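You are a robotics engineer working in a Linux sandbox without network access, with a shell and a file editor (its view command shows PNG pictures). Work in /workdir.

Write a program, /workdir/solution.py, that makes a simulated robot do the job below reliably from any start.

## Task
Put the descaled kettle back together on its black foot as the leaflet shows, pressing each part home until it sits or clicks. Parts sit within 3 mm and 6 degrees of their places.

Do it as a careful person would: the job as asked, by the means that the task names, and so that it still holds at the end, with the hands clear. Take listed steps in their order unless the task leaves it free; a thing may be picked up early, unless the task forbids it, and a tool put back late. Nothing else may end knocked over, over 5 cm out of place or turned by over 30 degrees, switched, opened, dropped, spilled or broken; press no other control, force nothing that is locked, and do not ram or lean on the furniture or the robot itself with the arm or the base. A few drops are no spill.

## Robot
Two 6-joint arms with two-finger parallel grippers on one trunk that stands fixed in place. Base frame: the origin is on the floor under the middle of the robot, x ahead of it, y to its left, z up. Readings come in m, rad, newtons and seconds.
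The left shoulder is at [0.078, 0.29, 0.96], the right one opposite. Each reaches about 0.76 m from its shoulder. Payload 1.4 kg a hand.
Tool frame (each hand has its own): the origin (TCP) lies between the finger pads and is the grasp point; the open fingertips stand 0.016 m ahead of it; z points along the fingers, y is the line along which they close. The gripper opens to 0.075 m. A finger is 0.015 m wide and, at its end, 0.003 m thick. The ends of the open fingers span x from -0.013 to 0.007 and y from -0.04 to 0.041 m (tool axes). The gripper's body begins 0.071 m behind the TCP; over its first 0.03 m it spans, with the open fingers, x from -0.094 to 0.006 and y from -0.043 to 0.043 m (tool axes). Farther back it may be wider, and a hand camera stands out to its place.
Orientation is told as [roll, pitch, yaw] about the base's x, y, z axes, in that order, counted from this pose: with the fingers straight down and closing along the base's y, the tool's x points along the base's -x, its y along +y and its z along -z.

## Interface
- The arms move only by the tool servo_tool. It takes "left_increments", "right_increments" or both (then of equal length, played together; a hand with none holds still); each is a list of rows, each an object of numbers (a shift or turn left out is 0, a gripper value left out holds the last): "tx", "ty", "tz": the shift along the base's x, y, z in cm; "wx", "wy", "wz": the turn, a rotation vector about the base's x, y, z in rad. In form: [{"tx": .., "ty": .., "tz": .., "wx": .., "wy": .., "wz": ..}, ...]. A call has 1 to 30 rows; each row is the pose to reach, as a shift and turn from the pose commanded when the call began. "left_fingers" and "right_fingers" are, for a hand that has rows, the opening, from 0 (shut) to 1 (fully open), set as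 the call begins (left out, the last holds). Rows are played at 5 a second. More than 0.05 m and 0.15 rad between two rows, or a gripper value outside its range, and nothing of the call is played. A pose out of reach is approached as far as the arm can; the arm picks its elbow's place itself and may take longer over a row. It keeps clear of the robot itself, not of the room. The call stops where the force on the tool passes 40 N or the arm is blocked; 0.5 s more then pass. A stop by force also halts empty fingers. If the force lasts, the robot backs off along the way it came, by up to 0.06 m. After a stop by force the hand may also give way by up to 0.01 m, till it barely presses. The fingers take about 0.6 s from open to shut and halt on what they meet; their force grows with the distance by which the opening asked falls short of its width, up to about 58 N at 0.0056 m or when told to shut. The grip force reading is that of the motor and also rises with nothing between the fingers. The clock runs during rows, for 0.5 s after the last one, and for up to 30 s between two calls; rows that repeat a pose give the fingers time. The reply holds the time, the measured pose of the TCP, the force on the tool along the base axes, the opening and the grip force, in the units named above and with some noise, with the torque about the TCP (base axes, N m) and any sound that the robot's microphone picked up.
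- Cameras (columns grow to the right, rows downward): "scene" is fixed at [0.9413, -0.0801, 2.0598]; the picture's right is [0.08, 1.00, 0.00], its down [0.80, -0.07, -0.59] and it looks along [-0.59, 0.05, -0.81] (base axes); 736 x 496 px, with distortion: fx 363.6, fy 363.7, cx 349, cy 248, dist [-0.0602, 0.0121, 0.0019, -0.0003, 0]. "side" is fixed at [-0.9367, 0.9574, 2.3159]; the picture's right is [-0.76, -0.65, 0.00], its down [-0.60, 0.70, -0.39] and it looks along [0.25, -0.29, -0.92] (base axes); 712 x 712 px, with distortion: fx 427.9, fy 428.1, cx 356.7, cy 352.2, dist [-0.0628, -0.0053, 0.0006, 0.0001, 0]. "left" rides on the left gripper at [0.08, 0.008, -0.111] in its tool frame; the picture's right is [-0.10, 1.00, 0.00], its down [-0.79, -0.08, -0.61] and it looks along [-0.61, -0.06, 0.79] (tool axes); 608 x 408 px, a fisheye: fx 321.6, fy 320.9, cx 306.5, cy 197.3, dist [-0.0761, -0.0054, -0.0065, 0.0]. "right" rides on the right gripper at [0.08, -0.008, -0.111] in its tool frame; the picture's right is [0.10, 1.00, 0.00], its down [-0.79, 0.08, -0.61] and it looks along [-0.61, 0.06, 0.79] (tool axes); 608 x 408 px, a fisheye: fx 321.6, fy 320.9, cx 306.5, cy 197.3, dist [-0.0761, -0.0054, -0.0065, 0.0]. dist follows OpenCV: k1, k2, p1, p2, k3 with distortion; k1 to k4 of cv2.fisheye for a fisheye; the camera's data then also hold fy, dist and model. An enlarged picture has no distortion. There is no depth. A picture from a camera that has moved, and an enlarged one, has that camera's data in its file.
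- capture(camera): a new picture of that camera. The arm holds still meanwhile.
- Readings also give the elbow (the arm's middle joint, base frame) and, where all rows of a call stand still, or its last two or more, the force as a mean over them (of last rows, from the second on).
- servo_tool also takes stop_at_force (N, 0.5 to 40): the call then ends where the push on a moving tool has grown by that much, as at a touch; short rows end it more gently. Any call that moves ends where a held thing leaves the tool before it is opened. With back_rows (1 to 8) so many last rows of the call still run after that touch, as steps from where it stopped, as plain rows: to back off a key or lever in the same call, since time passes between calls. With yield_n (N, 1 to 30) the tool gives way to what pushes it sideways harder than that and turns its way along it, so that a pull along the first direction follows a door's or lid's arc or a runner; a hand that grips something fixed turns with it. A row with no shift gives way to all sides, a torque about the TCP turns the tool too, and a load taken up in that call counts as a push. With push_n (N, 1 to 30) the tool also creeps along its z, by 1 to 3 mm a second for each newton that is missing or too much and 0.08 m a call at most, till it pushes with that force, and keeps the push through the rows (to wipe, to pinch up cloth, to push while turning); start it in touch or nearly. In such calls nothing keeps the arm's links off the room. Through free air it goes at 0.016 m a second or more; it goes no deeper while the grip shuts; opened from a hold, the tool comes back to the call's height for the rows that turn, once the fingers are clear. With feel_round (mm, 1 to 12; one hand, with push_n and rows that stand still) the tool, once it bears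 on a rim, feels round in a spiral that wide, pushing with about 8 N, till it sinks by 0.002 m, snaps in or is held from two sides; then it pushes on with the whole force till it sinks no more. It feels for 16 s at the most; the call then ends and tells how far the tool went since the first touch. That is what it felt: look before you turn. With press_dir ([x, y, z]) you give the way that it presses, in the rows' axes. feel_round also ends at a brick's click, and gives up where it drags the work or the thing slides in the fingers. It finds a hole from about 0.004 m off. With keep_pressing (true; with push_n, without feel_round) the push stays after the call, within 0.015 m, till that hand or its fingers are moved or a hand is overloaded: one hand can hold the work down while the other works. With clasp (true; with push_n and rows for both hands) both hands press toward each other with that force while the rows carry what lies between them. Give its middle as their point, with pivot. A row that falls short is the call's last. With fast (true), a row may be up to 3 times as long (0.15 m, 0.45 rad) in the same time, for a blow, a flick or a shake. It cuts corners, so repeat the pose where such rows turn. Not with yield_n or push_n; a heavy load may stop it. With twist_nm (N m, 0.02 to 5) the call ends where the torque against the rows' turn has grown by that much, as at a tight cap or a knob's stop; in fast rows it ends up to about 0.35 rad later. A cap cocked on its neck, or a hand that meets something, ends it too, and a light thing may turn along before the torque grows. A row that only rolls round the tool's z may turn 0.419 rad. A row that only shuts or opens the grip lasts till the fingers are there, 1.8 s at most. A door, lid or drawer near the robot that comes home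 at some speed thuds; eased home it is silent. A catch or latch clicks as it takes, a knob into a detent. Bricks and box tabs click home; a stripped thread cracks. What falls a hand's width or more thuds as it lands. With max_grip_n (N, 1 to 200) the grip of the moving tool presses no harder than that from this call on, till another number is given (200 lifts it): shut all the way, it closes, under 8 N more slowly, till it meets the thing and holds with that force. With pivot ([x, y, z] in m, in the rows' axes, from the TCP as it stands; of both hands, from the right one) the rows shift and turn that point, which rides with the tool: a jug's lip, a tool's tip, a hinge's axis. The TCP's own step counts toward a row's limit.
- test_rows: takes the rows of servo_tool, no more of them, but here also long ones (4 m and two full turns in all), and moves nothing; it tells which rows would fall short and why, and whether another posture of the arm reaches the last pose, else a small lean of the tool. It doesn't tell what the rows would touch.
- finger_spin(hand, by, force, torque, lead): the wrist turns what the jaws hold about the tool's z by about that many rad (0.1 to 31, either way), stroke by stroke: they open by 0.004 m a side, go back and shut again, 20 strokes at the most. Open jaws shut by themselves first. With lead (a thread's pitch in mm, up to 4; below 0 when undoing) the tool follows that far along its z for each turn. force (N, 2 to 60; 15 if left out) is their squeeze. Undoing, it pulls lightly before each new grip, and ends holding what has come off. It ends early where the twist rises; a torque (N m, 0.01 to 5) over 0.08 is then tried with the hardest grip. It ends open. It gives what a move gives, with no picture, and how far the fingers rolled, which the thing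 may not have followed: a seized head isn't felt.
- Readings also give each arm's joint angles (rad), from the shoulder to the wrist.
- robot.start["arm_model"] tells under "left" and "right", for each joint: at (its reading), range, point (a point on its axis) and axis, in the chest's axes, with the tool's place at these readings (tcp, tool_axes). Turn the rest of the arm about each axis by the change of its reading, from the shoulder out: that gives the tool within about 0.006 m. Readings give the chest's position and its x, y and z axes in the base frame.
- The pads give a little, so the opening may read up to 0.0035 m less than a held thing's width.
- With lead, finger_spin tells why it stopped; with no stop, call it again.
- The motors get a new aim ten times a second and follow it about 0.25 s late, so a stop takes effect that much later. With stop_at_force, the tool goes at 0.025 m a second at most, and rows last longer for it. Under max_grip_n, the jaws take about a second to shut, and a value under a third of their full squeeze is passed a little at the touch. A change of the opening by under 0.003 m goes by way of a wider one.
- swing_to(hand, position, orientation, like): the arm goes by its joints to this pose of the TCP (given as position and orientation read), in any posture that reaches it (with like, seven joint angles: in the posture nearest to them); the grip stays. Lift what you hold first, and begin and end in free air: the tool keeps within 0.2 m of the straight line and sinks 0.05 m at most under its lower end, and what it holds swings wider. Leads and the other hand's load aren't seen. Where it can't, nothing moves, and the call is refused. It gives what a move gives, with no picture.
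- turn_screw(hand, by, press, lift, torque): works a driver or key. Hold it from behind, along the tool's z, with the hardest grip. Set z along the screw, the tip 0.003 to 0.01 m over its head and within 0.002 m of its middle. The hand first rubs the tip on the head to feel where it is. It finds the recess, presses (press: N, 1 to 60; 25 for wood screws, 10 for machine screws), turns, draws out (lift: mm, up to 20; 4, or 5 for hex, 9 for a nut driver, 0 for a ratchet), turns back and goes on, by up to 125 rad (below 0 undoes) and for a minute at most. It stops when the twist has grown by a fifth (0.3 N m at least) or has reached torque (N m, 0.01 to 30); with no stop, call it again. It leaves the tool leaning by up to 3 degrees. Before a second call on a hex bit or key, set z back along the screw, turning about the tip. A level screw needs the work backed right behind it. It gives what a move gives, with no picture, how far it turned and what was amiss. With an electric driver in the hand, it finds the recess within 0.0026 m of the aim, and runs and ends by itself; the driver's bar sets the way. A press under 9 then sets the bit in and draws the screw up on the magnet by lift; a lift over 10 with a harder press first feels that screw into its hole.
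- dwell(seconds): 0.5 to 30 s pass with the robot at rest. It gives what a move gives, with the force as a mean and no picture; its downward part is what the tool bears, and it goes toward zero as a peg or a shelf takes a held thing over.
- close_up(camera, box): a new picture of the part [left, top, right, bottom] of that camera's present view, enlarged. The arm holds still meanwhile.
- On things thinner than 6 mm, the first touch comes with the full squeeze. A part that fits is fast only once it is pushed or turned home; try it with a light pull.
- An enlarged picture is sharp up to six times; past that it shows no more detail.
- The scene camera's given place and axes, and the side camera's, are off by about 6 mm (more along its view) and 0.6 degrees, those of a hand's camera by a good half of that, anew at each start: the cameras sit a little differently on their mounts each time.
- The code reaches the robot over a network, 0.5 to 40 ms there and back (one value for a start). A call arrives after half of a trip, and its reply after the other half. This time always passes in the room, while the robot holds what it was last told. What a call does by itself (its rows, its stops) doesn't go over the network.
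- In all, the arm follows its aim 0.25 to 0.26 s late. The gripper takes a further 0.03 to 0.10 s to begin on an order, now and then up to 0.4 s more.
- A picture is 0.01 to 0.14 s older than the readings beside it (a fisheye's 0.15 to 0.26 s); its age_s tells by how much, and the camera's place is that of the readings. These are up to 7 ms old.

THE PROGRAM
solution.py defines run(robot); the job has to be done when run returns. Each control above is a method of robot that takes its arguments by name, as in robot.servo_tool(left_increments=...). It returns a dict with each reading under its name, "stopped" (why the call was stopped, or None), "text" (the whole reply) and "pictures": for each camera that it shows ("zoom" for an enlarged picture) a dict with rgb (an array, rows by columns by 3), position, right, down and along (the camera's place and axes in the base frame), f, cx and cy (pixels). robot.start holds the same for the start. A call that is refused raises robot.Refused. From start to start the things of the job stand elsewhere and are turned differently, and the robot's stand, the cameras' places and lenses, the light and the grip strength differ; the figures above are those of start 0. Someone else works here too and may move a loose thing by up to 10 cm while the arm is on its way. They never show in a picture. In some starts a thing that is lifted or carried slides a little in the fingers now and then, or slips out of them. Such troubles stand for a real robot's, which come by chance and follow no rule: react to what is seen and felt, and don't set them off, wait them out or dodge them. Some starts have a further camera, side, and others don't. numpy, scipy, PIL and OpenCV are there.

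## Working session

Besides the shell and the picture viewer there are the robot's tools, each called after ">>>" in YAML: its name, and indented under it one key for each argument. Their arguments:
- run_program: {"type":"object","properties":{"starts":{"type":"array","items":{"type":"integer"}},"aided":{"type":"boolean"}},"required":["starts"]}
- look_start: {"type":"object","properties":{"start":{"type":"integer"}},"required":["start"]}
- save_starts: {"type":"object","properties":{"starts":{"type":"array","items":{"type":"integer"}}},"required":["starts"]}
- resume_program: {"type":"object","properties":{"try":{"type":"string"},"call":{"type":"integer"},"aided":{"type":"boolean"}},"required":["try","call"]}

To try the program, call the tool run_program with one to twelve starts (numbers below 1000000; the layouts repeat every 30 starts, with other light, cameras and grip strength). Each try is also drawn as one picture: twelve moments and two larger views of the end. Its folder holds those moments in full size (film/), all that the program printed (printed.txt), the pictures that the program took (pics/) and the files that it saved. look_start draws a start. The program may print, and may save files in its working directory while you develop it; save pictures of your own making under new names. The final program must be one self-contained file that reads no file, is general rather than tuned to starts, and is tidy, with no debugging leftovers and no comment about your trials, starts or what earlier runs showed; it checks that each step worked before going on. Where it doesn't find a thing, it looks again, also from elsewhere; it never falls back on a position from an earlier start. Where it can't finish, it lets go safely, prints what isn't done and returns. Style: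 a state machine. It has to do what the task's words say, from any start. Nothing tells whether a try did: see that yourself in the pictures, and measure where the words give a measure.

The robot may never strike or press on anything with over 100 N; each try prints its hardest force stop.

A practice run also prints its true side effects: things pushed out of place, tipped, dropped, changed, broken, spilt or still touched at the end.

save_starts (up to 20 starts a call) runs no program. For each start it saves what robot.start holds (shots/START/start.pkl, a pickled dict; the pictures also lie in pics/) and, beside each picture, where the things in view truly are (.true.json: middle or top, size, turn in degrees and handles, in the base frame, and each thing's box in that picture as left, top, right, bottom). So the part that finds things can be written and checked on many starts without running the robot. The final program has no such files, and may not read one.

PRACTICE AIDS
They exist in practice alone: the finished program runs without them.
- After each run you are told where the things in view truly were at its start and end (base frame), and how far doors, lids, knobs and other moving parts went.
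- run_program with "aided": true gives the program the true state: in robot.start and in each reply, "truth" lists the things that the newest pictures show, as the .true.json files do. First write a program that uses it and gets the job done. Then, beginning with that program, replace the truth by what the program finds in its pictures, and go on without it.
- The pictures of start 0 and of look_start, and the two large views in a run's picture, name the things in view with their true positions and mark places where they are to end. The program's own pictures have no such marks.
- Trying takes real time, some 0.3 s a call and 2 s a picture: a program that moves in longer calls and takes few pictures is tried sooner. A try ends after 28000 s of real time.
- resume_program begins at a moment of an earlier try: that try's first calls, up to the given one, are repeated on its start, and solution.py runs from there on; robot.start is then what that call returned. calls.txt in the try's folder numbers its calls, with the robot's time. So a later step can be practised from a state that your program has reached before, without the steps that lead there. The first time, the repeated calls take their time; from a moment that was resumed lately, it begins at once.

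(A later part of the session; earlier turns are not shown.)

```bash
cd /workdir && cat src/m_skills.py
```

```text
# ------------------------------------------------------------------ skills

def route_to(bench, arm, q, width=None):
    riders = [hand_balls(arm.width if width is None else width)]
    riders += [load_balls(body.shape, inv(arm.tool.T) @ body.T) for body in bench.known if arm.tool in body.line()]
    return Room(bench, arm).route(q, np.vstack(riders))


def travel(bench, arm, q, width=None):
    """Take an arm, with what it holds, to a posture by a free way."""
    corners = route_to(bench, arm, q, width)
    if corners is None:
        raise Setback(f"there is no free way for the {arm.name} arm")
    arm.sweep(corners, width)


def reach(bench, arm, T, width=None):
    travel(bench, arm, arm.within_limits(arm.solve(T)[0]), width)


def park(bench, arm):
    if norm(arm.q - arm.parked) > 0.15:
        travel(bench, arm, arm.parked)


def take_vantage(bench, worker, tools, part, T):
    """Bring the other hand to where it sees a part well; tells whether it got there."""
    helper = bench.other(worker)
    for q in itertools.islice(vantages(bench, worker, tools, part, T), 4):
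        corners = route_to(bench, helper, q, WIDEST)
        if corners:
            helper.sweep(corners, WIDEST)
            return True
    return False


def check_grip(arm):
    if arm.held and arm.width < EMPTY:
        raise Lost(arm.held)


def has_clicked(bench, part):
    """Whether a part has no catch, or as many have been heard to take, and not to give way, as there are with its own."""
    catches = sum(each.kind.name in CLICKING for each in bench.parts if each.seated or each is part)
    return part.kind.name not in CLICKING or bench.heard("snap") - bench.heard("pop") >= catches


def push_at(bench, point, force):
    """A push down on a point of the kettle; beyond the foot's edge it leans inward, so as not to tip the kettle."""
    out = (point - bench.foot.T[:3, 3]) * (1, 1, 0)
    return -force * (EZ + unit(out) * np.interp(norm(out), (0.057, 0.085), (0, 0.2)))


class Watch:
    """Both hands' view of a part and of the kettle while the part is put in."""

    def __init__(self, bench, arm, part):
        self.bench, self.arm, self.part = bench, arm, part
        self.arms, self.support = [arm], np.full(2, 0.8)

    def call_helper(self, tools, T):
        if take_vantage(self.bench, self.arm, tools, self.part, T):
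            self.arms = [self.arm, self.bench.other(self.arm)]

    def _jolted(self, mm):
        return {self.bench.foot: (self.bench.foot.local, doubt((mm, mm, 0.3), (0.1, 0.1, mm)))}

    def _long_shots(self, look, loosened):
        for guess in look.realignments(self.part.host.line(), [self.part] * bool(self.arm.held) + self.arm.fingers):
            yield self._jolted(8) | loosened | guess
        for slip in look.slips(self.part) if self.arm.held else ():
            yield self._jolted(3) | slip

    def see(self, unrest):
        """Measure the part against its seat; the unrest is how far (mm) things may well have moved since last seen."""
        bench, part, foot, hosts = self.bench, self.part, self.bench.foot, self.part.host.line()
        check_grip(self.arm)
        seat = Frame(part.goal, shape=part.shape)
        look = Look(bench, self.arms, np.vstack([around(part, 0.012), around(seat, 0.012), around(part.host, 0.01)]))
        foot.covariance = foot.covariance + doubt((unrest, unrest, 0.02), (0.01, 0.01, unrest))
        for host in hosts[:-1]:
            host.local, host.covariance = blend(host.seat_near(), host.local, 0.6), doubt(0.35, (0.3, 0.3, 1))
        if self.arm.held:
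            part.covariance = part.covariance + slide_doubt(part, 0.3, 0.6)
            guesses = [{part: (part.local, slide_doubt(part, 4, 8))}]
        else:
            part.covariance = part.covariance + doubt(unrest, unrest)
            guesses = [{part: (part.local, doubt(5, 8))}, {part: (part.seat_near(), doubt((0.5, 0.5, 1), 1.5))}]
        look.fit([part] + hosts, [part] + hosts, [self._jolted(3) | guess for guess in guesses])
        support = np.array([look.least_verdict([part]), look.least_verdict(hosts)])
        if (support < 0.8 * self.support).any():
            look.consider(self._long_shots(look, guesses[-1]))
            support = np.array([look.least_verdict([part]), look.least_verdict(hosts)])
        self.support = support
        if support[1] < 0.85 * Look.SEEN:
            raise Lost(foot)
        if look.verdict(part) < Look.SEEN:
            raise Lost(part)


class Handling:
    """One part's move by one arm: take it up, then set it down or fit it."""

    GRIP = 35
    PUSHES = (3, 6)

    def __init__(self, bench, part, move):
        self.bench, self.part, self.move, self.arm = bench, part, move, move.arm
        self.hold, self.watch, self.verdict = move.grasp.tool, Watch(bench, move.arm, part), 1.0

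    def _tool_for(self, T, height=0.0):
        return shifted(T @ inv(self.part.local), EZ * height)

    def _see_around(self):
        """A wide look, which places the hand among the boards and the other parts."""
        bench, part = self.bench, self.part
        look = Look(bench, [self.arm])
        others = [body for body in bench.lying if body is not part and norm(body.middle - part.middle) < 0.2]
        part.covariance = into(part.T, doubt((2, 2, 0.7), (2, 2, 3)))
        before = part.T
        look.fit([part] + others + bench.boards, [part], [{part: (before, into(before, doubt((8, 8, 1), (3, 3, 15))))}])
        if look.verdict(part) < Survey.SURE:
            look.consider(look.shoves(part, [part], 0.1))
        if look.verdict(part) < np.interp(norm(gap(before, part.T)[0]), (0.008, 0.02), (Look.SEEN, 0.45)):
            part.local = before
            raise Lost(part)

    def _see_lying(self):
        part = self.part
        look = Look(self.bench, [self.arm], around(part, 0.012))
        part.covariance = part.covariance + into(part.T, doubt((0.7, 0.7, 0.1), 1.5))
        look.fit([part], [part])
        self.verdict = look.verdict(part)
        if self.verdict < Look.SEEN:
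            raise Lost(part)
        return look

    def _see_held(self):
        part = self.part
        check_grip(self.arm)
        look = Look(self.bench, [self.arm], around(part, 0.014))
        look.fit([part], [part], [{part: (part.local, slide_doubt(part, 4, 8))}])
        if look.verdict(part) < max(0.9 * self.verdict, 0.45):
            look.consider(look.slips(part))
        self.verdict = look.verdict(part)
        if self.verdict < Look.SEEN:
            raise Lost(part)
        self._check_hold()

    def take(self):
        arm, part, stop = self.arm, self.part, self.move.source
        part.hang(None, stop.part)
        part.pushed = False
        park(self.bench, self.bench.other(arm))
        reach(self.bench, arm, shifted(stop.tool, stop.way_off), stop.opening)
        self._see_around()
        if part.kind.twins:
            settle_twins(self._see_lying().pictures, part, self.bench.screens)
        shift, turn = gap(stop.tool, part.T @ self.hold)
        if norm(shift) > 7 * MM or norm(turn) > 12 * DEG:
            raise Setback(f"the {part.name} lies otherwise than was thought")
        arm.settle(shifted(part.T @ self.hold, 0.7 * stop.way_off), (1.2, 3, 1.5, 1.5))
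        arm.glide(part.T @ self.hold, 6 * MM)
        self._see_lying()
        arm.settle(part.T @ self.hold, (0.9, 0.9, 1.5, 1.5))
        arm.set_fingers(0.0, max_grip_n=self.GRIP)
        arm.set_fingers(None)
        if abs(arm.width + MM - self.move.grasp.width) > 3 * MM:
            part.spurned.append(self.hold)
            self._let_go(stop)
            self._see_around()
            raise Setback(f"the fingers missed the {part.name}")
        part.local = nudged(np.eye(4), offset(arm.tool.T, part.T @ self.hold) * (1, 0, 1, 0, 1, 0)) @ inv(self.hold)
        part.parent, part.covariance, arm.held = arm.tool, slide_doubt(part, 1, 2.5), part
        arm.lag.forget(1)
        arm.glide(shifted(arm.tool.T, EZ * stop.rise), 8 * MM)
        self._see_held()

    def _check_hold(self):
        """Make sure that the part is still held much as the move was planned."""
        shift, turn = gap(self.hold, inv(self.part.local))
        if norm(shift) > 4 * MM or norm(turn) > 9 * DEG:
            raise Setback(f"the {self.part.name} has slid in the fingers")

    def _let_go(self, stop):
        self.arm.held = None
        self.arm.set_fingers(stop.opening)
        self.arm.glide(shifted(self.arm.tool.T, stop.way_off), 8 * MM)

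    def set_down(self):
        arm, part, stop = self.arm, self.part, self.move.target
        reach(self.bench, arm, self._tool_for(stop.part, stop.rise))
        self._see_held()
        arm.settle(self._tool_for(stop.part, 6 * MM), (2, 2, 1, 3))
        arm.bear(self._tool_for(stop.part, -MM), -EZ, carry(part.local, part.kind.centre))
        part.hang(None, self.bench.rest_of(part.kind, part.T, 42))
        self._let_go(stop)
        self._see_around()

    def _over_seat(self, height):
        return self._tool_for(self.part.goal_near(self.move.target.tool @ self.part.local), height)

    def _see(self, unrest):
        self.watch.see(unrest)
        self._check_hold()

    def bring(self):
        arm, part, stop, kind = self.arm, self.part, self.move.target, self.part.kind
        reach(self.bench, arm, self._over_seat(kind.approach))
        tools = [self._over_seat(kind.approach - 0.01), arm.tool.T, stop.tool, shifted(stop.tool, stop.way_off)]
        self.watch.call_helper(tools, tools[0] @ part.local)
        self._see(1.5)

    def _line_up(self, aside):
        arm, part, kind = self.arm, self.part, self.part.kind
        for _ in range(4):
            arm.settle(shifted(self._over_seat(kind.entry + 3.5 * MM), aside), (0.4, 1.3, kind.askew / 2, 0.4), part.local[:3, 3])
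            self._see(0.3)
            shift, turn = part.miss()
            if norm((shift - aside)[:2]) < 0.6 * MM and norm(turn / (kind.askew, kind.askew, 1.2)) < DEG:
                break

    def _enter(self, lowest):
        """Lower the part gently into the mouth of its seat.

        Where it lands on the rim, try again, allowing for how it drifted, and in the end a little to each side.
        """
        arm, part, drift = self.arm, self.part, np.zeros(3)
        for aside in np.vstack([np.zeros((3, 3)), spokes(np.arange(5) * 0.8 * math.pi) * 0.9 * MM]):
            self._line_up(aside - drift)
            arm.bear(shifted(self._over_seat(max(part.kind.entry - 7.5 * MM, lowest)), aside - drift), np.zeros(3), part.local[:3, 3])
            self.watch.see(0.6)
            shift = part.miss()[0]
            if part.entered:
                return
            drift = np.clip(drift + 0.6 * (shift - aside) * (1, 1, 0), -MM, MM)
            arm.withdraw(EZ * (part.kind.entry + 4 * MM - shift[2]))
            self._see(1)
        part.spurned.append(self.hold)
        raise Setback(f"the {part.name} does not go in")

    def put_in(self):
        """Bring the part into its seat, push it lightly if the hand can follow it that far, and let go."""
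        bench, arm, part, stop = self.bench, self.arm, self.part, self.move.target
        drop = part.kind.approach - stop.rise
        lowest = drop if drop > 5 * MM else 0.0
        self._enter(lowest)
        for force in () if lowest else self.PUSHES:
            arm.bear(self._over_seat(0), push_at(bench, part.goal[:3, 3], force), part.local[:3, 3])
            part.pushed = True
            if part.kind.name in CLICKING and has_clicked(bench, part):
                break
        arm.bear(self._over_seat(lowest), np.zeros(3), part.local[:3, 3])
        shift = part.miss()[0]
        part.hang(part.host, shifted(part.goal_near(part.T), EZ * max(shift[2], 0)))
        self._let_go(stop)


FINGERTIP = np.array([0, 0, 16.5]) * MM
HOVER = 0.022


def fingertip_poses(spot, leans):
    """Tool poses, upright or at some leans (degrees), that put the shut fingertips on a spot."""
    tilts = [np.zeros(3)] + [way * lean * DEG for lean in leans for way in spokes(np.arange(8) * math.pi / 4)]
    turns = [rot(tilt) @ rot(EZ * yaw) @ FINGERS_DOWN for tilt in tilts for yaw in np.arange(0, 360, 15) * DEG]
    return np.array([pose(R, spot - R @ FINGERTIP) for R in turns])


def pokes(bench, arm, spot, partner, shunned=np.zeros(3)):
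    """Tool poses and postures in which an arm can press on a spot, best first; the hand keeps back from one side."""
    tools = fingertip_poses(spot, (12, 25))
    joints, margins = arm.solve(shifted(tools, EZ * 6 * MM))
    room = Room(bench, arm, partner=[partner])
    costs = 0.4 * np.linalg.norm(joints - arm.q, axis=1) + 12 * (1 + tools[:, 2, 2]) + 2 * np.exp(-margins / 0.15)
    for i in np.argsort(costs + 40 * (carry_each(tools, ROUGH_HAND[:, :3]) @ shunned).max(1)):
        if margins[i] > 0.07 and room.clearance(joints[i], hand_balls(0.0)) > 3 * MM:
            yield tools[i], joints[i]


def hover(bench, arm, T):
    """Bring the shut fingers over a place where they are to press."""
    above = shifted(T, EZ * HOVER)
    for _ in range(4):
        if Room(bench, arm).clearance(arm.q, hand_balls(0.0)) < 2 * MM:
            arm.withdraw(EZ * 0.012)
    if route_to(bench, arm, arm.solve(above)[0], 0.0) is None:
        park(bench, bench.other(arm))
    reach(bench, arm, above, 0.0)


def push_down(bench, arm, T, depth, force):
    arm.settle(shifted(T, EZ * 5 * MM), (1, 2, 3, 3), FINGERTIP)
    arm.bear(shifted(T, -EZ * depth), push_at(bench, carry(T, FINGERTIP), force), FINGERTIP)


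@contextmanager
def steadied(bench, spot):
    """Hold the kettle's other side down, if a push on a spot would tip it; gives the arms that are free to push."""
    out = (spot - bench.foot.T[:3, 3]) * (1, 1, 0)
    worker, helper = sorted(bench.arms, key=lambda arm: -arm.side * out[1])
    if norm(out) > 0.06:
        top = [part for part in bench.parts if part.seated and part.kind.name in ("jug", "lid", "knob")][-1]
        rest = min(carry(top.T, top.kind.spots), key=lambda rest: rest @ (unit(out) - 0.2 * helper.side * EY))
        for T, q in itertools.islice(pokes(bench, helper, rest, worker.parked, unit(out)), 6):
            if any(pokes(bench, worker, spot, q)):
                relative = inv(top.T) @ T
                hover(bench, helper, T)
                Look(bench, [helper], around(top, 0.012)).fit(top.line(), [bench.foot])
                try:
                    push_down(bench, helper, top.T @ relative, 0.0, 7)
                    yield [worker]
                finally:
                    helper.withdraw(EZ * HOVER)
                return
    yield bench.arms


class Pressing:
    """Presses a part that stands in its seat home with the shut fingertips."""

    FORCES = (8, 12, 17)

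    def __init__(self, bench, part, watch):
        self.bench, self.part, self.watch = bench, part, watch

    def _see(self):
        self.watch.see(1.5)
        if not self.part.entered:
            raise Setback(f"the {self.part.name} is not in its seat")

    @property
    def sits(self):
        part = self.part
        return part.pushed and has_clicked(self.bench, part) and part.within(1.0 * MM + MM * (part.kind.name in CLICKING), 2 * MM, 3.5)

    def _press(self, arms, spot, force):
        bench, part = self.bench, self.part
        point = carry(part.T, spot)
        for arm in sorted(arms, key=lambda arm: norm(arm.tool.T[:3, 3] - point)):
            other = bench.other(arm)
            for T, _ in pokes(bench, arm, point, other.parked if other in arms else other.q):
                if not self.watch or arm.width > EMPTY or arm.distance(arm.q, arm.solve(shifted(T, EZ * HOVER))[0]) > 8 * MM:
                    hover(bench, arm, T)
                    self.watch = Watch(bench, arm, part)
                    self._see()
                T = shifted(T, carry(part.T, spot) - point)
                push_down(bench, arm, T, np.clip(part.miss()[0][2], 0, 0.02), force)
                arm.withdraw(EZ * (T[2, 3] + HOVER - arm.tool.T[2, 3]))
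                return
        raise Setback("no fingertip can reach the place to press")

    def run(self):
        part = self.part
        if self.watch:
            self._see()
            if self.sits:
                return
        with steadied(self.bench, carry(part.T, part.kind.spots[0])) as arms:
            for force in self.FORCES:
                spots = sorted(part.kind.spots, key=lambda spot: -carry(part.T, spot)[2])
                for spot in spots[::max(len(spots) - 1, 1)]:
                    self._press(arms, spot, force)
                part.pushed = True
                self._see()
                if self.sits:
                    return


def nudge(bench, part, length=0.035):
    """Shove a part that no grasp can take toward where it lies freer and in easier reach."""
    skin, others = carry(part.T, part.shape.skin), [body for body in bench.lying if body is not part]
    middle = np.r_[carry(part.T, part.kind.centre)[:2], bench.ground(skin).max() + 5 * MM]
    rooms, choices = {}, []
    for arm in bench.arms:
        rooms[arm] = [Room(bench, arm, bodies, [bench.other(arm).parked]) for bodies in (others + [part], others)]
        for way in spokes(np.arange(12) * math.pi / 6):
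            moved = skin[::4] + way * length
            if bench.in_zone(moved, 0.01).all() and bench.ground(moved).max() < middle[2]:
                cost = abs(norm((moved.mean(0) - arm.chain.points[0])[:2]) - 0.38) - min(rooms[arm][1].coarse.query(moved)[0].min(), 0.03)
                tools = fingertip_poses(middle + way * (((skin - middle) @ way).min() - 0.01), (20, 35, 50))
                joints, margins = arm.solve(np.array([shifted(tools, way * step) for step in np.linspace(0, length + 0.01, 4)]))
                choices += [(cost + 0.03 * tools[i, 2, 2], arm, joints[:, i]) for i in np.flatnonzero(margins.min(0) > 0.07)]
    for _, arm, path in sorted(choices, key=lambda choice: choice[0]):
        if all(room.clearance(q, hand_balls(0.0)).min() > 2 * MM for room, q in zip(rooms[arm], (path[:1], path))):
            park(bench, bench.other(arm))
            travel(bench, arm, arm.displaced(path[0], EZ * HOVER), 0.0)
            Look(bench, [arm]).fit(bench.fixtures, [])
            arm.settle(arm.pose_at(path[0]), (2, 1, 3, 3), FINGERTIP)
            arm.bear(arm.pose_at(path[-1]), np.zeros(3), FINGERTIP, 6 * MM)
            arm.sweep([path[-2], arm.displaced(path[-2], EZ * 0.04)])
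            return
    raise Setback(f"the {part.name} can be neither taken nor shoved")


def unload(bench, arm):
    """Put down, by feel, a part that may hang anyhow in the fingers."""
    part, move = arm.held, Planner(bench, arm.held).aside().move
    if move:
        T = move.target.tool
    else:
        spots = np.array(list(itertools.product(np.arange(0.3, 0.5, 0.02), arm.side * np.arange(0.1, 0.5, 0.02), [0.0])))
        spots = spots[bench.in_zone(spots, part.shape.radius + 0.02)]
        spot = spots[cKDTree(Room(bench, arm).coarse.data[:, :2]).query(spots[:, :2])[0].argmax()]
        T = pose(FINGERS_DOWN, spot + EZ * (bench.ground(spot) + FINGERTIP[2] + 3 * MM))
    hang = np.linalg.norm(carry(part.local, part.shape.skin), axis=1).max()
    lowest, highest = TABLE_TOP + hang + 0.02, TABLE_TOP + hang + 0.19
    for q, height in ((arm.q, highest), (arm.solve(T)[0], highest), (arm.solve(T)[0], lowest)):
        travel(bench, arm, arm.displaced(q, EZ * max(height - arm.pose_at(q)[2, 3], 0.01)))
    arm.touch_down(T)
    part.hang(None)
    arm.held = None
    arm.set_fingers(arm.width + 0.012)
    arm.withdraw(-0.04 * arm.tool.T[:3, 2])
```

```bash
cd /workdir && cat src/g_arm.py src/o_job.py
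```

```text
# -------------------------------------------------------------------- arms

def finger_balls():
    """Spheres (x, y, z, radius) that fill one finger; the ones farther back are padded."""
    balls, z = [], 14.5
    while z > -66:
        back, inner, outer = (np.interp(-z, -FINGER[:, 0], FINGER[:, k]) for k in (1, 2, 3))
        radius = (outer - inner) / 2
        back = min(back, -7) if z > -48 else -90
        for x in np.linspace(back + radius, FINGER_FRONT - radius, round((FINGER_FRONT - back) / radius / 1.8)):
            balls.append((x, outer - radius, z, radius + max(0, -z - 10) * 0.06))
        z -= 1.5 * radius
    return np.array(balls) * MM


FINGER_BALLS = finger_balls()
PALM_BALLS = np.array([(x, y, -77, 19) for x in (-77, -55, -33, -11) for y in (-32, -11, 11, 32)]
                      + [(-44, 0, z, 38) for z in (-105, -135, -165, -200)]
                      + [(80, 0, -114, 25), (55, 0, -105, 14), (35, 0, -100, 14), (10, 0, -95, 16)]) * MM


def hand_balls(width):
    finger = FINGER_BALLS + (0, width / 2, 0, 0)
    return np.vstack([finger, finger * (1, -1, 1, 1), PALM_BALLS])


def eased(length, pace):
    """Shares of a way for each row, at no more than a pace: a soft start and a softer end."""
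    count = math.ceil(1.75 * length / pace) + 3
    left = 1 - np.arange(1, count + 1) / count
    return 1 - left ** 3 * (4 - 3 * left)


class Lag:
    """How far each joint stays behind its aim: a steady part, and friction against its last move."""

    FRICTION = np.array([4, 14, 6, 3, 5, 6]) * 1e-3

    def __init__(self):
        self.values = np.column_stack([np.zeros(6), self.FRICTION])
        self.covariance = np.zeros((6, 2, 2))
        self.forget(4)

    def forget(self, amount):
        self.covariance += amount * np.array([np.diag([0.003, 0.07 * friction]) ** 2 for friction in self.FRICTION])

    def expect(self, way):
        return self.values[:, 0] + way * self.values[:, 1]

    def learn(self, way, lag, noise):
        for joint in np.flatnonzero(way):
            row, P = np.array([1, way[joint]]), self.covariance[joint]
            surprise = lag[joint] - row @ self.values[joint]
            P[0, 0] += max(0, abs(surprise) - 3.5 * noise[joint]) ** 2
            gain = P @ row / (row @ P @ row + noise[joint] ** 2)
            self.values[joint] += gain * surprise
            P -= np.outer(gain, row @ P)


class Arm:
    """One arm: where it truly is, and how to move it despite friction and play.

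    Joint angles are the true ones unless they are called read.
    """

    # How far off the arm's base (shift, turn) and its joints' zeros may be.
    DOUBTS = np.r_[np.array([8, 5, 5]) * MM, np.array([0.2, 0.9, 0.1, 0.4, 0.5, 0.6, 2.2, 1.6, 2.2]) * DEG]
    FLEX = np.array([0, 0.045, 0.07, 0.16, 0, 0]) * DEG
    PLAY = 0.16 * DEG
    SLOP = doubt(2, 0.35)
    STIFFNESS = np.array([65, 65, 65, 22, 9, 9.0])
    # Sets of joints with which a small correction can be made, and how unsteady each joint is (m).
    TEAMS = np.array(list(itertools.product((False, True), repeat=6)))[1:]
    UNSTEADY = np.array([0.4, 0.7, 0.6, 0.35, 0.3, 0.15]) * MM

    def __init__(self, robot, name):
        self.robot, self.name, self.heard = robot, name, Counter()
        self.side = 1 if name == "left" else -1
        start = robot.start
        self.chain = Chain(start["arm_model"][name], np.array(start["chest position"]))
        self.errors = np.zeros(len(self.DOUBTS))
        self.aim = self._read_pose(start)
        self.lens, self.white = Lens(start["pictures"][name]), np.full(3, 140)
        self.flange = Frame(np.eye(4))
        self.tool = Frame(np.eye(4), self.flange, self.SLOP)
        self.camera = Frame(inv(self.aim) @ given_pose(start["pictures"][name]), self.tool, doubt(3.5, 0.25))
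        self.fingers = [Frame(np.eye(4), self.tool, shape=finger_shape(side)) for side in (1, -1)]
        self.hand = self.fingers + [Frame(np.eye(4), self.tool, shape=palm_shape())]
        self.read_joints = self.chain.solve(self.aim)[0]
        self.trail, self.lag = np.zeros(6), Lag()
        self.held, self.adrift = None, False
        self.note(start)

    def _call(self, control, **arguments):
        reply = getattr(self.robot, control)(**arguments)
        for sounds in re.findall("heard: (.*)", reply["text"]):
            self.heard.update(re.findall("[a-z]+", sounds))
        return reply

    def _read_pose(self, reply):
        turn = Rotation.from_euler("xyz", reply[self.name + "_orientation"]).as_matrix()
        return pose(turn @ FINGERS_DOWN, reply[self.name + "_position"])

    def base(self, errors):
        return shifted(turned(np.eye(4), errors[3:6], self.chain.points[0]), errors[:3])

    def give(self, q, trail):
        """How far flex and play take each joint beyond its reading."""
        torques = self.chain.sag_torques(q)
        load = np.tanh(torques / 0.1)
        return self.FLEX * torques + self.PLAY * (load + (1 - np.abs(load)) * trail)

    def pose_with(self, joints, errors):
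        """The tool's pose for joint angles that lack only the errors of their zeros."""
        return self.base(errors) @ self.chain.forward(joints + errors[6:])[0]

    def pose_at(self, q):
        return self.pose_with(q - self.errors[6:], self.errors)

    def solve(self, T):
        q, margin = self.chain.solve(inv(self.base(self.errors)) @ T, self.errors[6:])
        return q + self.errors[6:], margin

    def within_limits(self, q):
        return np.clip(q, *(self.chain.limits + self.errors[6:, None] + (0.03, -0.03)).T)

    def displaced(self, q, shift):
        """Joint angles with the tool shifted, and turned no more than its reach demands."""
        T = shifted(self.pose_at(q), shift)
        across = np.cross(unit((T[:3, 3] - self.chain.points[0]) * (1, 1, 0)), EZ)
        pitches = np.array([0, 5, -5, 10, -10, 15, 20, -20, 25, 30, 40, 50, 60, 75]) * DEG
        choices, margins = self.solve(np.array([turned(T, across * pitch) for pitch in pitches]))
        return self.within_limits(choices[np.minimum(margins, 0.06).argmax()]) if norm(shift) else q

    def distance(self, start, end):
        """How long a move by the joints is at its fastest stretch, with turns counted as lengths."""
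        poses = self.pose_at(np.linspace(start, end, 9))
        turns = rotvec(poses[1:, :3, :3] @ np.swapaxes(poses[:-1, :3, :3], 1, 2))
        return 8 * np.linalg.norm([np.diff(poses[:, :3, 3], axis=0), 0.33 * turns], axis=2).max()

    def note(self, reply):
        """Take in the readings of a reply; the tool's pose is read more finely than the joints are."""
        joints = self.chain.solve(self._read_pose(reply))[0]
        step = joints - self.read_joints
        self.trail = np.clip(self.trail - step / self.PLAY, -1, 1)
        self.reply, self.read_joints = reply, joints
        self.q = joints + self.errors[6:] + self.give(joints, self.trail)
        self.flange.local = self.pose_at(self.q)
        kept = math.exp(-norm(step) / 2)
        self.tool.local = blend(np.eye(4), self.tool.local, kept)
        self.tool.covariance = 0.92 * kept ** 2 * (self.tool.covariance - self.SLOP) + self.SLOP
        self.width = reply[self.name + "_gripper_width"]
        self.force = np.array(reply[self.name + "_contact_force"])
        for finger, side in zip(self.fingers, (1, -1)):
            finger.local = upright(y=side * self.width / 2)

    def balls(self, q, extra):
        """Centres and radii of spheres about the arm's links and of extra ones that ride with the tool."""
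        T, points, _ = self.chain.forward(q)
        base = self.base(self.errors)
        shares = np.array([(0, 2, 1, 0, 0, 0), (0, 1, 2, 0, 0, 0), (0, 0, 3, 0, 0, 0), (0, 0, 2.25, 0.75, 0, 0),
                           (0, 0, 1.5, 1.5, 0, 0), (0, 0, 0.75, 2.25, 0, 0), (0, 0, 0, 3, 0, 0), (0, 0, 0, 0, 0, 3)]) / 3
        centres = np.concatenate([carry_each(base @ T, extra[:, :3]), carry(base, shares @ points)], -2)
        return centres, np.r_[extra[:, 3], 0.06, 0.06, 0.06, 0.07, 0.065, 0.06, 0.05, 0.075]

    def _play(self, aims, width=None, **options):
        """Send commanded poses as rows."""
        if width is not None:
            options[self.name + "_fingers"] = float(np.clip(width / WIDEST, 0, 1))
        for first in range(0, len(aims), 30):
            steps = [gap(self.aim, aim) for aim in aims[first:first + 30]]
            rows = [dict(zip(("tx", "ty", "tz", "wx", "wy", "wz"), np.r_[shift * 100, turn].round(5).tolist())) for shift, turn in steps]
            reply = self._call("servo_tool", **{self.name + "_increments": rows}, **options)
            self.note(reply)
            self.aim = aims[first + len(rows) - 1]
            if reply["stopped"] or "out of reach" in reply["text"]:
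                self.aim, self.adrift = self._read_pose(reply), True
            if reply["stopped"]:
                raise Setback(f"the {self.name} arm was stopped: {reply['stopped']}")
            if "meet the other arm" in reply["text"]:
                raise Crowded(f"the {self.name} arm is hindered by the other")

    def lead(self, q, force, point):
        """How far beyond their places the joints must aim to bring a force to bear at a point of the tool."""
        T, points, axes = self.chain.forward(q)
        return np.cross(axes, carry(T, point) - points) @ force / self.STIFFNESS

    def follow(self, path, width=None, leads=None):
        """Go through joint angles, aiming ahead by their lag. Further leads mean that the hand is in touch."""
        aims, way, trail, first = [], np.zeros(6), self.trail, self.read_joints
        for before, q, lead in zip([self.q, *path], path, np.broadcast_to(0.0 if leads is None else leads, np.shape(path))):
            way = np.clip(way + (q - before) / 8e-4, -1, 1)
            trail = np.where(np.abs(way) > 0.6, -np.sign(way), trail)
            read = q - self.errors[6:] - self.give(q - self.errors[6:], trail) + self.lag.expect(way)
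            if self.held:
                lead = lead + self.lead(q, EZ * self.held.kind.weight, carry(self.held.local, self.held.kind.centre))
            aims.append(self.chain.forward(read + lead)[0])
        shift, turn = gap(self.aim, aims[0])
        count = math.ceil(max(norm(shift) / 0.045, norm(turn) / 0.14))
        self._play([blend(self.aim, aims[0], k / count) for k in range(1, count)] + aims + aims[-1:], width)
        moved = self.read_joints - first
        self.lag.forget(0.02 + min(norm(moved), 1))
        if leads is None and not self.adrift:
            noise = np.hypot(0.002, 0.9 * MM * np.linalg.norm(np.linalg.pinv(self.chain.jacobian(self.q, np.zeros(3)))[:, :3], axis=1))
            self.lag.learn(np.where(np.abs(way) > 0.9, way, np.sign(moved) * (np.abs(moved) > 2 * noise)), read - self.read_joints, noise)
        else:
            self.tool.covariance = self.SLOP

    def line_to(self, T, pace):
        """Joint angles that take the tool along a straight line."""
        start, end = self.flange.T, T @ inv(self.tool.local)
        shift, turn = gap(start, end)
        path, margins = self.solve(np.array([blend(start, end, share) for share in eased(max(norm(shift), 0.2 * norm(turn)), pace)]))
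        if margins[-1] < -0.15:
            raise Setback(f"the {self.name} arm cannot reach that far")
        return self.within_limits(path)

    def glide(self, T, pace=0.01, width=None):
        self.follow(self.line_to(T, pace), width)

    def bear(self, T, force, point, pace=3 * MM):
        """Go to a pose in touch with something, pushing with a force at a point of the tool as the way ends."""
        path = self.line_to(T, pace)
        self.follow(path, leads=np.outer(np.linspace(0, 1, len(path)), self.lead(path[-1], force, point)))

    def touch_down(self, T):
        """Sink toward a pose in short steps, until the hand stays behind."""
        height = self.tool.T[2, 3] - T[2, 3]
        for rest in np.linspace(height, 0, 2 + int(height / 0.006))[1:]:
            self.follow(self.line_to(shifted(T, EZ * rest), 0.01)[-1:], leads=0.0)
            if self.tool.T[2, 3] - T[2, 3] > rest + 4 * MM:
                break

    def withdraw(self, shift):
        """Move out of touch."""
        self.follow(self.line_to(shifted(self.tool.T, shift), 6 * MM), leads=0.0)

    def settle(self, T, slack, point=(0, 0, 0)):
        """Correct, with as few joints as will do, until a point of the tool is within a slack of where a
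        pose would have it: sideways and in height (mm), and in tilt and heading (degrees)."""
        slack = np.take(slack, [0, 0, 1, 2, 2, 3]) * np.repeat([MM, DEG], 3)
        for attempt in range(8):
            miss = np.r_[carry(T, point) - carry(self.tool.T, point), gap(self.tool.T, T)[1]] / slack
            if max(norm(miss[:2]), *np.abs(miss[2:])) < 1 + 0.06 * attempt:
                break
            if norm((miss * slack)[:3]) > 5 * MM or norm((miss * slack)[3:]) > 3 * DEG:
                self.glide(T, 6 * MM)
                continue
            J = self.chain.jacobian(self.q, point) / slack[:, None]
            steps = [np.linalg.lstsq(np.vstack([J * team, 60 * np.eye(6)]), np.r_[miss, np.zeros(6)])[0] for team in self.TEAMS]
            costs = [norm(miss - J @ step) ** 2 + norm(self.UNSTEADY[team] / 1.5 / slack[0]) ** 2 for step, team in zip(steps, self.TEAMS)]
            self.follow(self.q + np.outer(eased(MM, 1), steps[np.argmin(costs)]))

    def sweep(self, corners, width=None):
        """Move by the joints through some postures, easing in and out of each."""
        pace = 0.036 if self.held else 0.044
        self.follow(np.vstack([start + np.outer(eased(self.distance(start, end), pace), end - start)
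                               for start, end in zip([self.q, *corners], corners)]), width)
        if self.adrift:
            self.anchor()

    def anchor(self):
        """Make sure of the commanded pose, from which rows count, after a row has fallen short."""
        reading = {key: self.reply[f"{self.name}_{key}"] for key in ("position", "orientation")}
        aim = self._read_pose(self.reply)
        try:
            self.note(self._call("swing_to", hand=self.name, like=self.reply[self.name + "_joint angles"], **reading))
        except self.robot.Refused:
            return
        self.aim, self.adrift = aim, False

    def set_fingers(self, width, **options):
        self._play([self.aim] * 2, width, **options)

    def picture(self, points=None):
        """A new picture from the hand: the whole view, or enlarged about some points."""
        if points is None:
            return Picture(self._call("capture", camera=self.name)["pictures"][self.name], self.camera, self.white)
        pixels = np.clip(self.lens.pixels(carry(inv(self.camera.T), points)), 0, self.lens.size - 1)
        half = np.clip(np.ptp(pixels, axis=0).max() / 2, 50, self.lens.size[1] / 2 - 2)
        middle = np.clip((pixels.min(0) + pixels.max(0)) / 2, half, self.lens.size - 1 - half)
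        box = [int(value) for value in (*(middle - half), *(middle + half))]
        return Picture(self._call("close_up", camera=self.name, box=box)["pictures"]["zoom"], self.camera, self.white)

    def posture(self, x, y, z, yaw=0, pitch=0, lean=0):
        """Joint angles for a tool pose told for the left arm, mirrored for the right (angles in degrees)."""
        place = np.array([x, self.side * y, z])
        out = unit((place - self.chain.points[0]) * (1, 1, 0))
        turn = rot(np.cross(out, EZ) * pitch * DEG) @ rot(out * self.side * lean * DEG) @ rot(EZ * self.side * yaw * DEG)
        return self.within_limits(self.solve(pose(turn @ FINGERS_DOWN, place))[0])

    @property
    def parked(self):
        return self.posture(0.2, 0.36, 1.08, 23, 40)


# --------------------------------------------------------------------- job

class State(Enum):
    SURVEY = auto()
    CHOOSE = auto()
    TAKE = auto()
    SET_DOWN = auto()
    PUT_IN = auto()
    PRESS = auto()
    NUDGE = auto()
    RECOVER = auto()
    SEEK = auto()
    INSPECT = auto()
    FINISH = auto()
    END = auto()


class Job:
    """The state machine. Each state is the method of its name, and returns the next one."""

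    # How many setbacks, and how many moves in all, one step of the leaflet may take.
    MOST_SETBACKS, MOST_MOVES = 14, 36
    # How far from its seat a part may be in height, sideways and in degrees.
    HOME = (2.5 * MM, 2.5 * MM, 5)
    OUTER = "foot jug gauge handle switch cap lens lid knob".split()

    def __init__(self, robot):
        self.robot, self.bench = robot, Bench(robot)
        self.surveyor = Survey(self.bench)
        self.setbacks, self.moves = Counter(), Counter()
        self.handling = self.watch = self.trouble = self.lost = None
        self.final = self.surveyed = self.inspected = False

    def run(self, state=State.SURVEY):
        while state is not State.END:
            try:
                state = getattr(self, state.name.lower())()
            except (Setback, self.robot.Refused) as trouble:
                print(f"Setback: {trouble}.")
                self.trouble = trouble
                self.setbacks[self.bench.due] += 5 if isinstance(trouble, Missing) else 1
                state = State.RECOVER if self.setbacks[self.bench.due] < self.MOST_SETBACKS else State.FINISH

    def survey(self):
        self.surveyor.run()
        self.surveyed = True
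        return State.CHOOSE

    def choose(self):
        bench, due = self.bench, self.bench.due
        if due is None:
            return State.FINISH if self.inspected else State.INSPECT
        self.moves[due] += 1
        if self.moves[due] > self.MOST_MOVES:
            return State.FINISH
        if not (due.known and bench.foot.known):
            return State.SEEK
        if bench.site is None:
            bench.site = choose_site(bench)
        if due.entered and not bench.holder(due):
            self.watch = None
            return State.PRESS
        if not any(arm.held for arm in bench.arms):
            Search(self.surveyor).check_table()
        part, plan = next_move(bench, due)
        if not plan.move and bench.holder(part):
            raise Lost(part)
        if not plan.move:
            return State.NUDGE
        self.handling, self.final = Handling(bench, part, plan.move), plan.final
        return State.TAKE

    def take(self):
        if not self.handling.arm.held:
            self.handling.take()
        return State.PUT_IN if self.final and self.bench.due.host else State.SET_DOWN

    def set_down(self):
        self.handling.set_down()
        if self.final:
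            Search(self.surveyor).check_heading(self.bench.foot)
            shift, turn = gap(self.bench.site, self.bench.foot.T)
            self.bench.foot.seated = norm(shift) < 7 * MM and norm(turn) < 4 * DEG
        return State.CHOOSE

    def put_in(self):
        self.handling.bring()
        self.handling.put_in()
        self.watch = self.handling.watch
        return State.PRESS

    def press(self):
        bench, part = self.bench, self.bench.due
        part.hang(part.host)
        Pressing(bench, part, self.watch).run()
        if not part.within(*self.HOME):
            raise Setback(f"the {part.name} does not go home")
        part.seated = True
        return State.CHOOSE

    def nudge(self):
        self.lost = self.bench.due
        nudge(self.bench, self.lost)
        return State.SEEK

    def recover(self):
        bench = self.bench
        if not self.surveyed:
            return State.SURVEY
        if isinstance(self.trouble, Lost):
            self.lost = self.trouble.part
        if isinstance(self.trouble, Crowded):
            bench.elbow_room += 0.012
        for arm in bench.arms:
            if arm.held:
                arm.set_fingers(0.0)
            if arm.held and arm.width < EMPTY:
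                self.lost, arm.held = arm.held, None
                self.lost.hang(None, shifted(self.lost.T, -EZ * bench.lift_of(self.lost.shape, self.lost.T)))
        for arm in bench.arms:
            if not arm.held:
                park(bench, arm)
        return State.SEEK if self.lost else State.CHOOSE

    def seek(self):
        bench = self.bench
        part, self.lost = self.lost or (bench.due if bench.foot.known else bench.foot), None
        if bench.holder(part):
            unload(bench, bench.holder(part))
        Search(self.surveyor).run(part)
        return State.CHOOSE

    def inspect(self):
        """Look at the finished kettle from two sides; what does not sit any more is due again."""
        bench = self.bench
        self.inspected = True
        outer = [part for part in bench.parts if part.kind.name in self.OUTER]
        for arm, sights in zip(bench.arms, ("switch", "gauge")):
            park(bench, bench.other(arm))
            part = next(part for part in outer if part.kind.name == sights)
            take_vantage(bench, bench.other(arm), [bench.other(arm).tool.T], part, part.T)
            look = Look(bench, [arm], bench.kettle_at(bench.site))
            for part in outer:
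                part.covariance = part.covariance + doubt(1, 1)
            look.fit(outer, outer)
            for part in outer[1:]:
                if colour_score(look.pictures[0], part, bench.screens)[1] > 0.4:
                    part.seated &= look.verdict(part) > Look.SEEN and part.within(*self.HOME)
        return State.CHOOSE

    def finish(self):
        bench = self.bench
        for arm in sorted(bench.arms * 2, key=lambda arm: bool(arm.held)):
            try:
                if arm.held:
                    unload(bench, arm)
                park(bench, arm)
            except (Setback, self.robot.Refused) as trouble:
                print(f"Setback: {trouble}.")
        left = [part.name for part in bench.parts if not part.seated]
        print(f"Not done: {', '.join(left)}." if left else "The kettle is together.")
        return State.END
```

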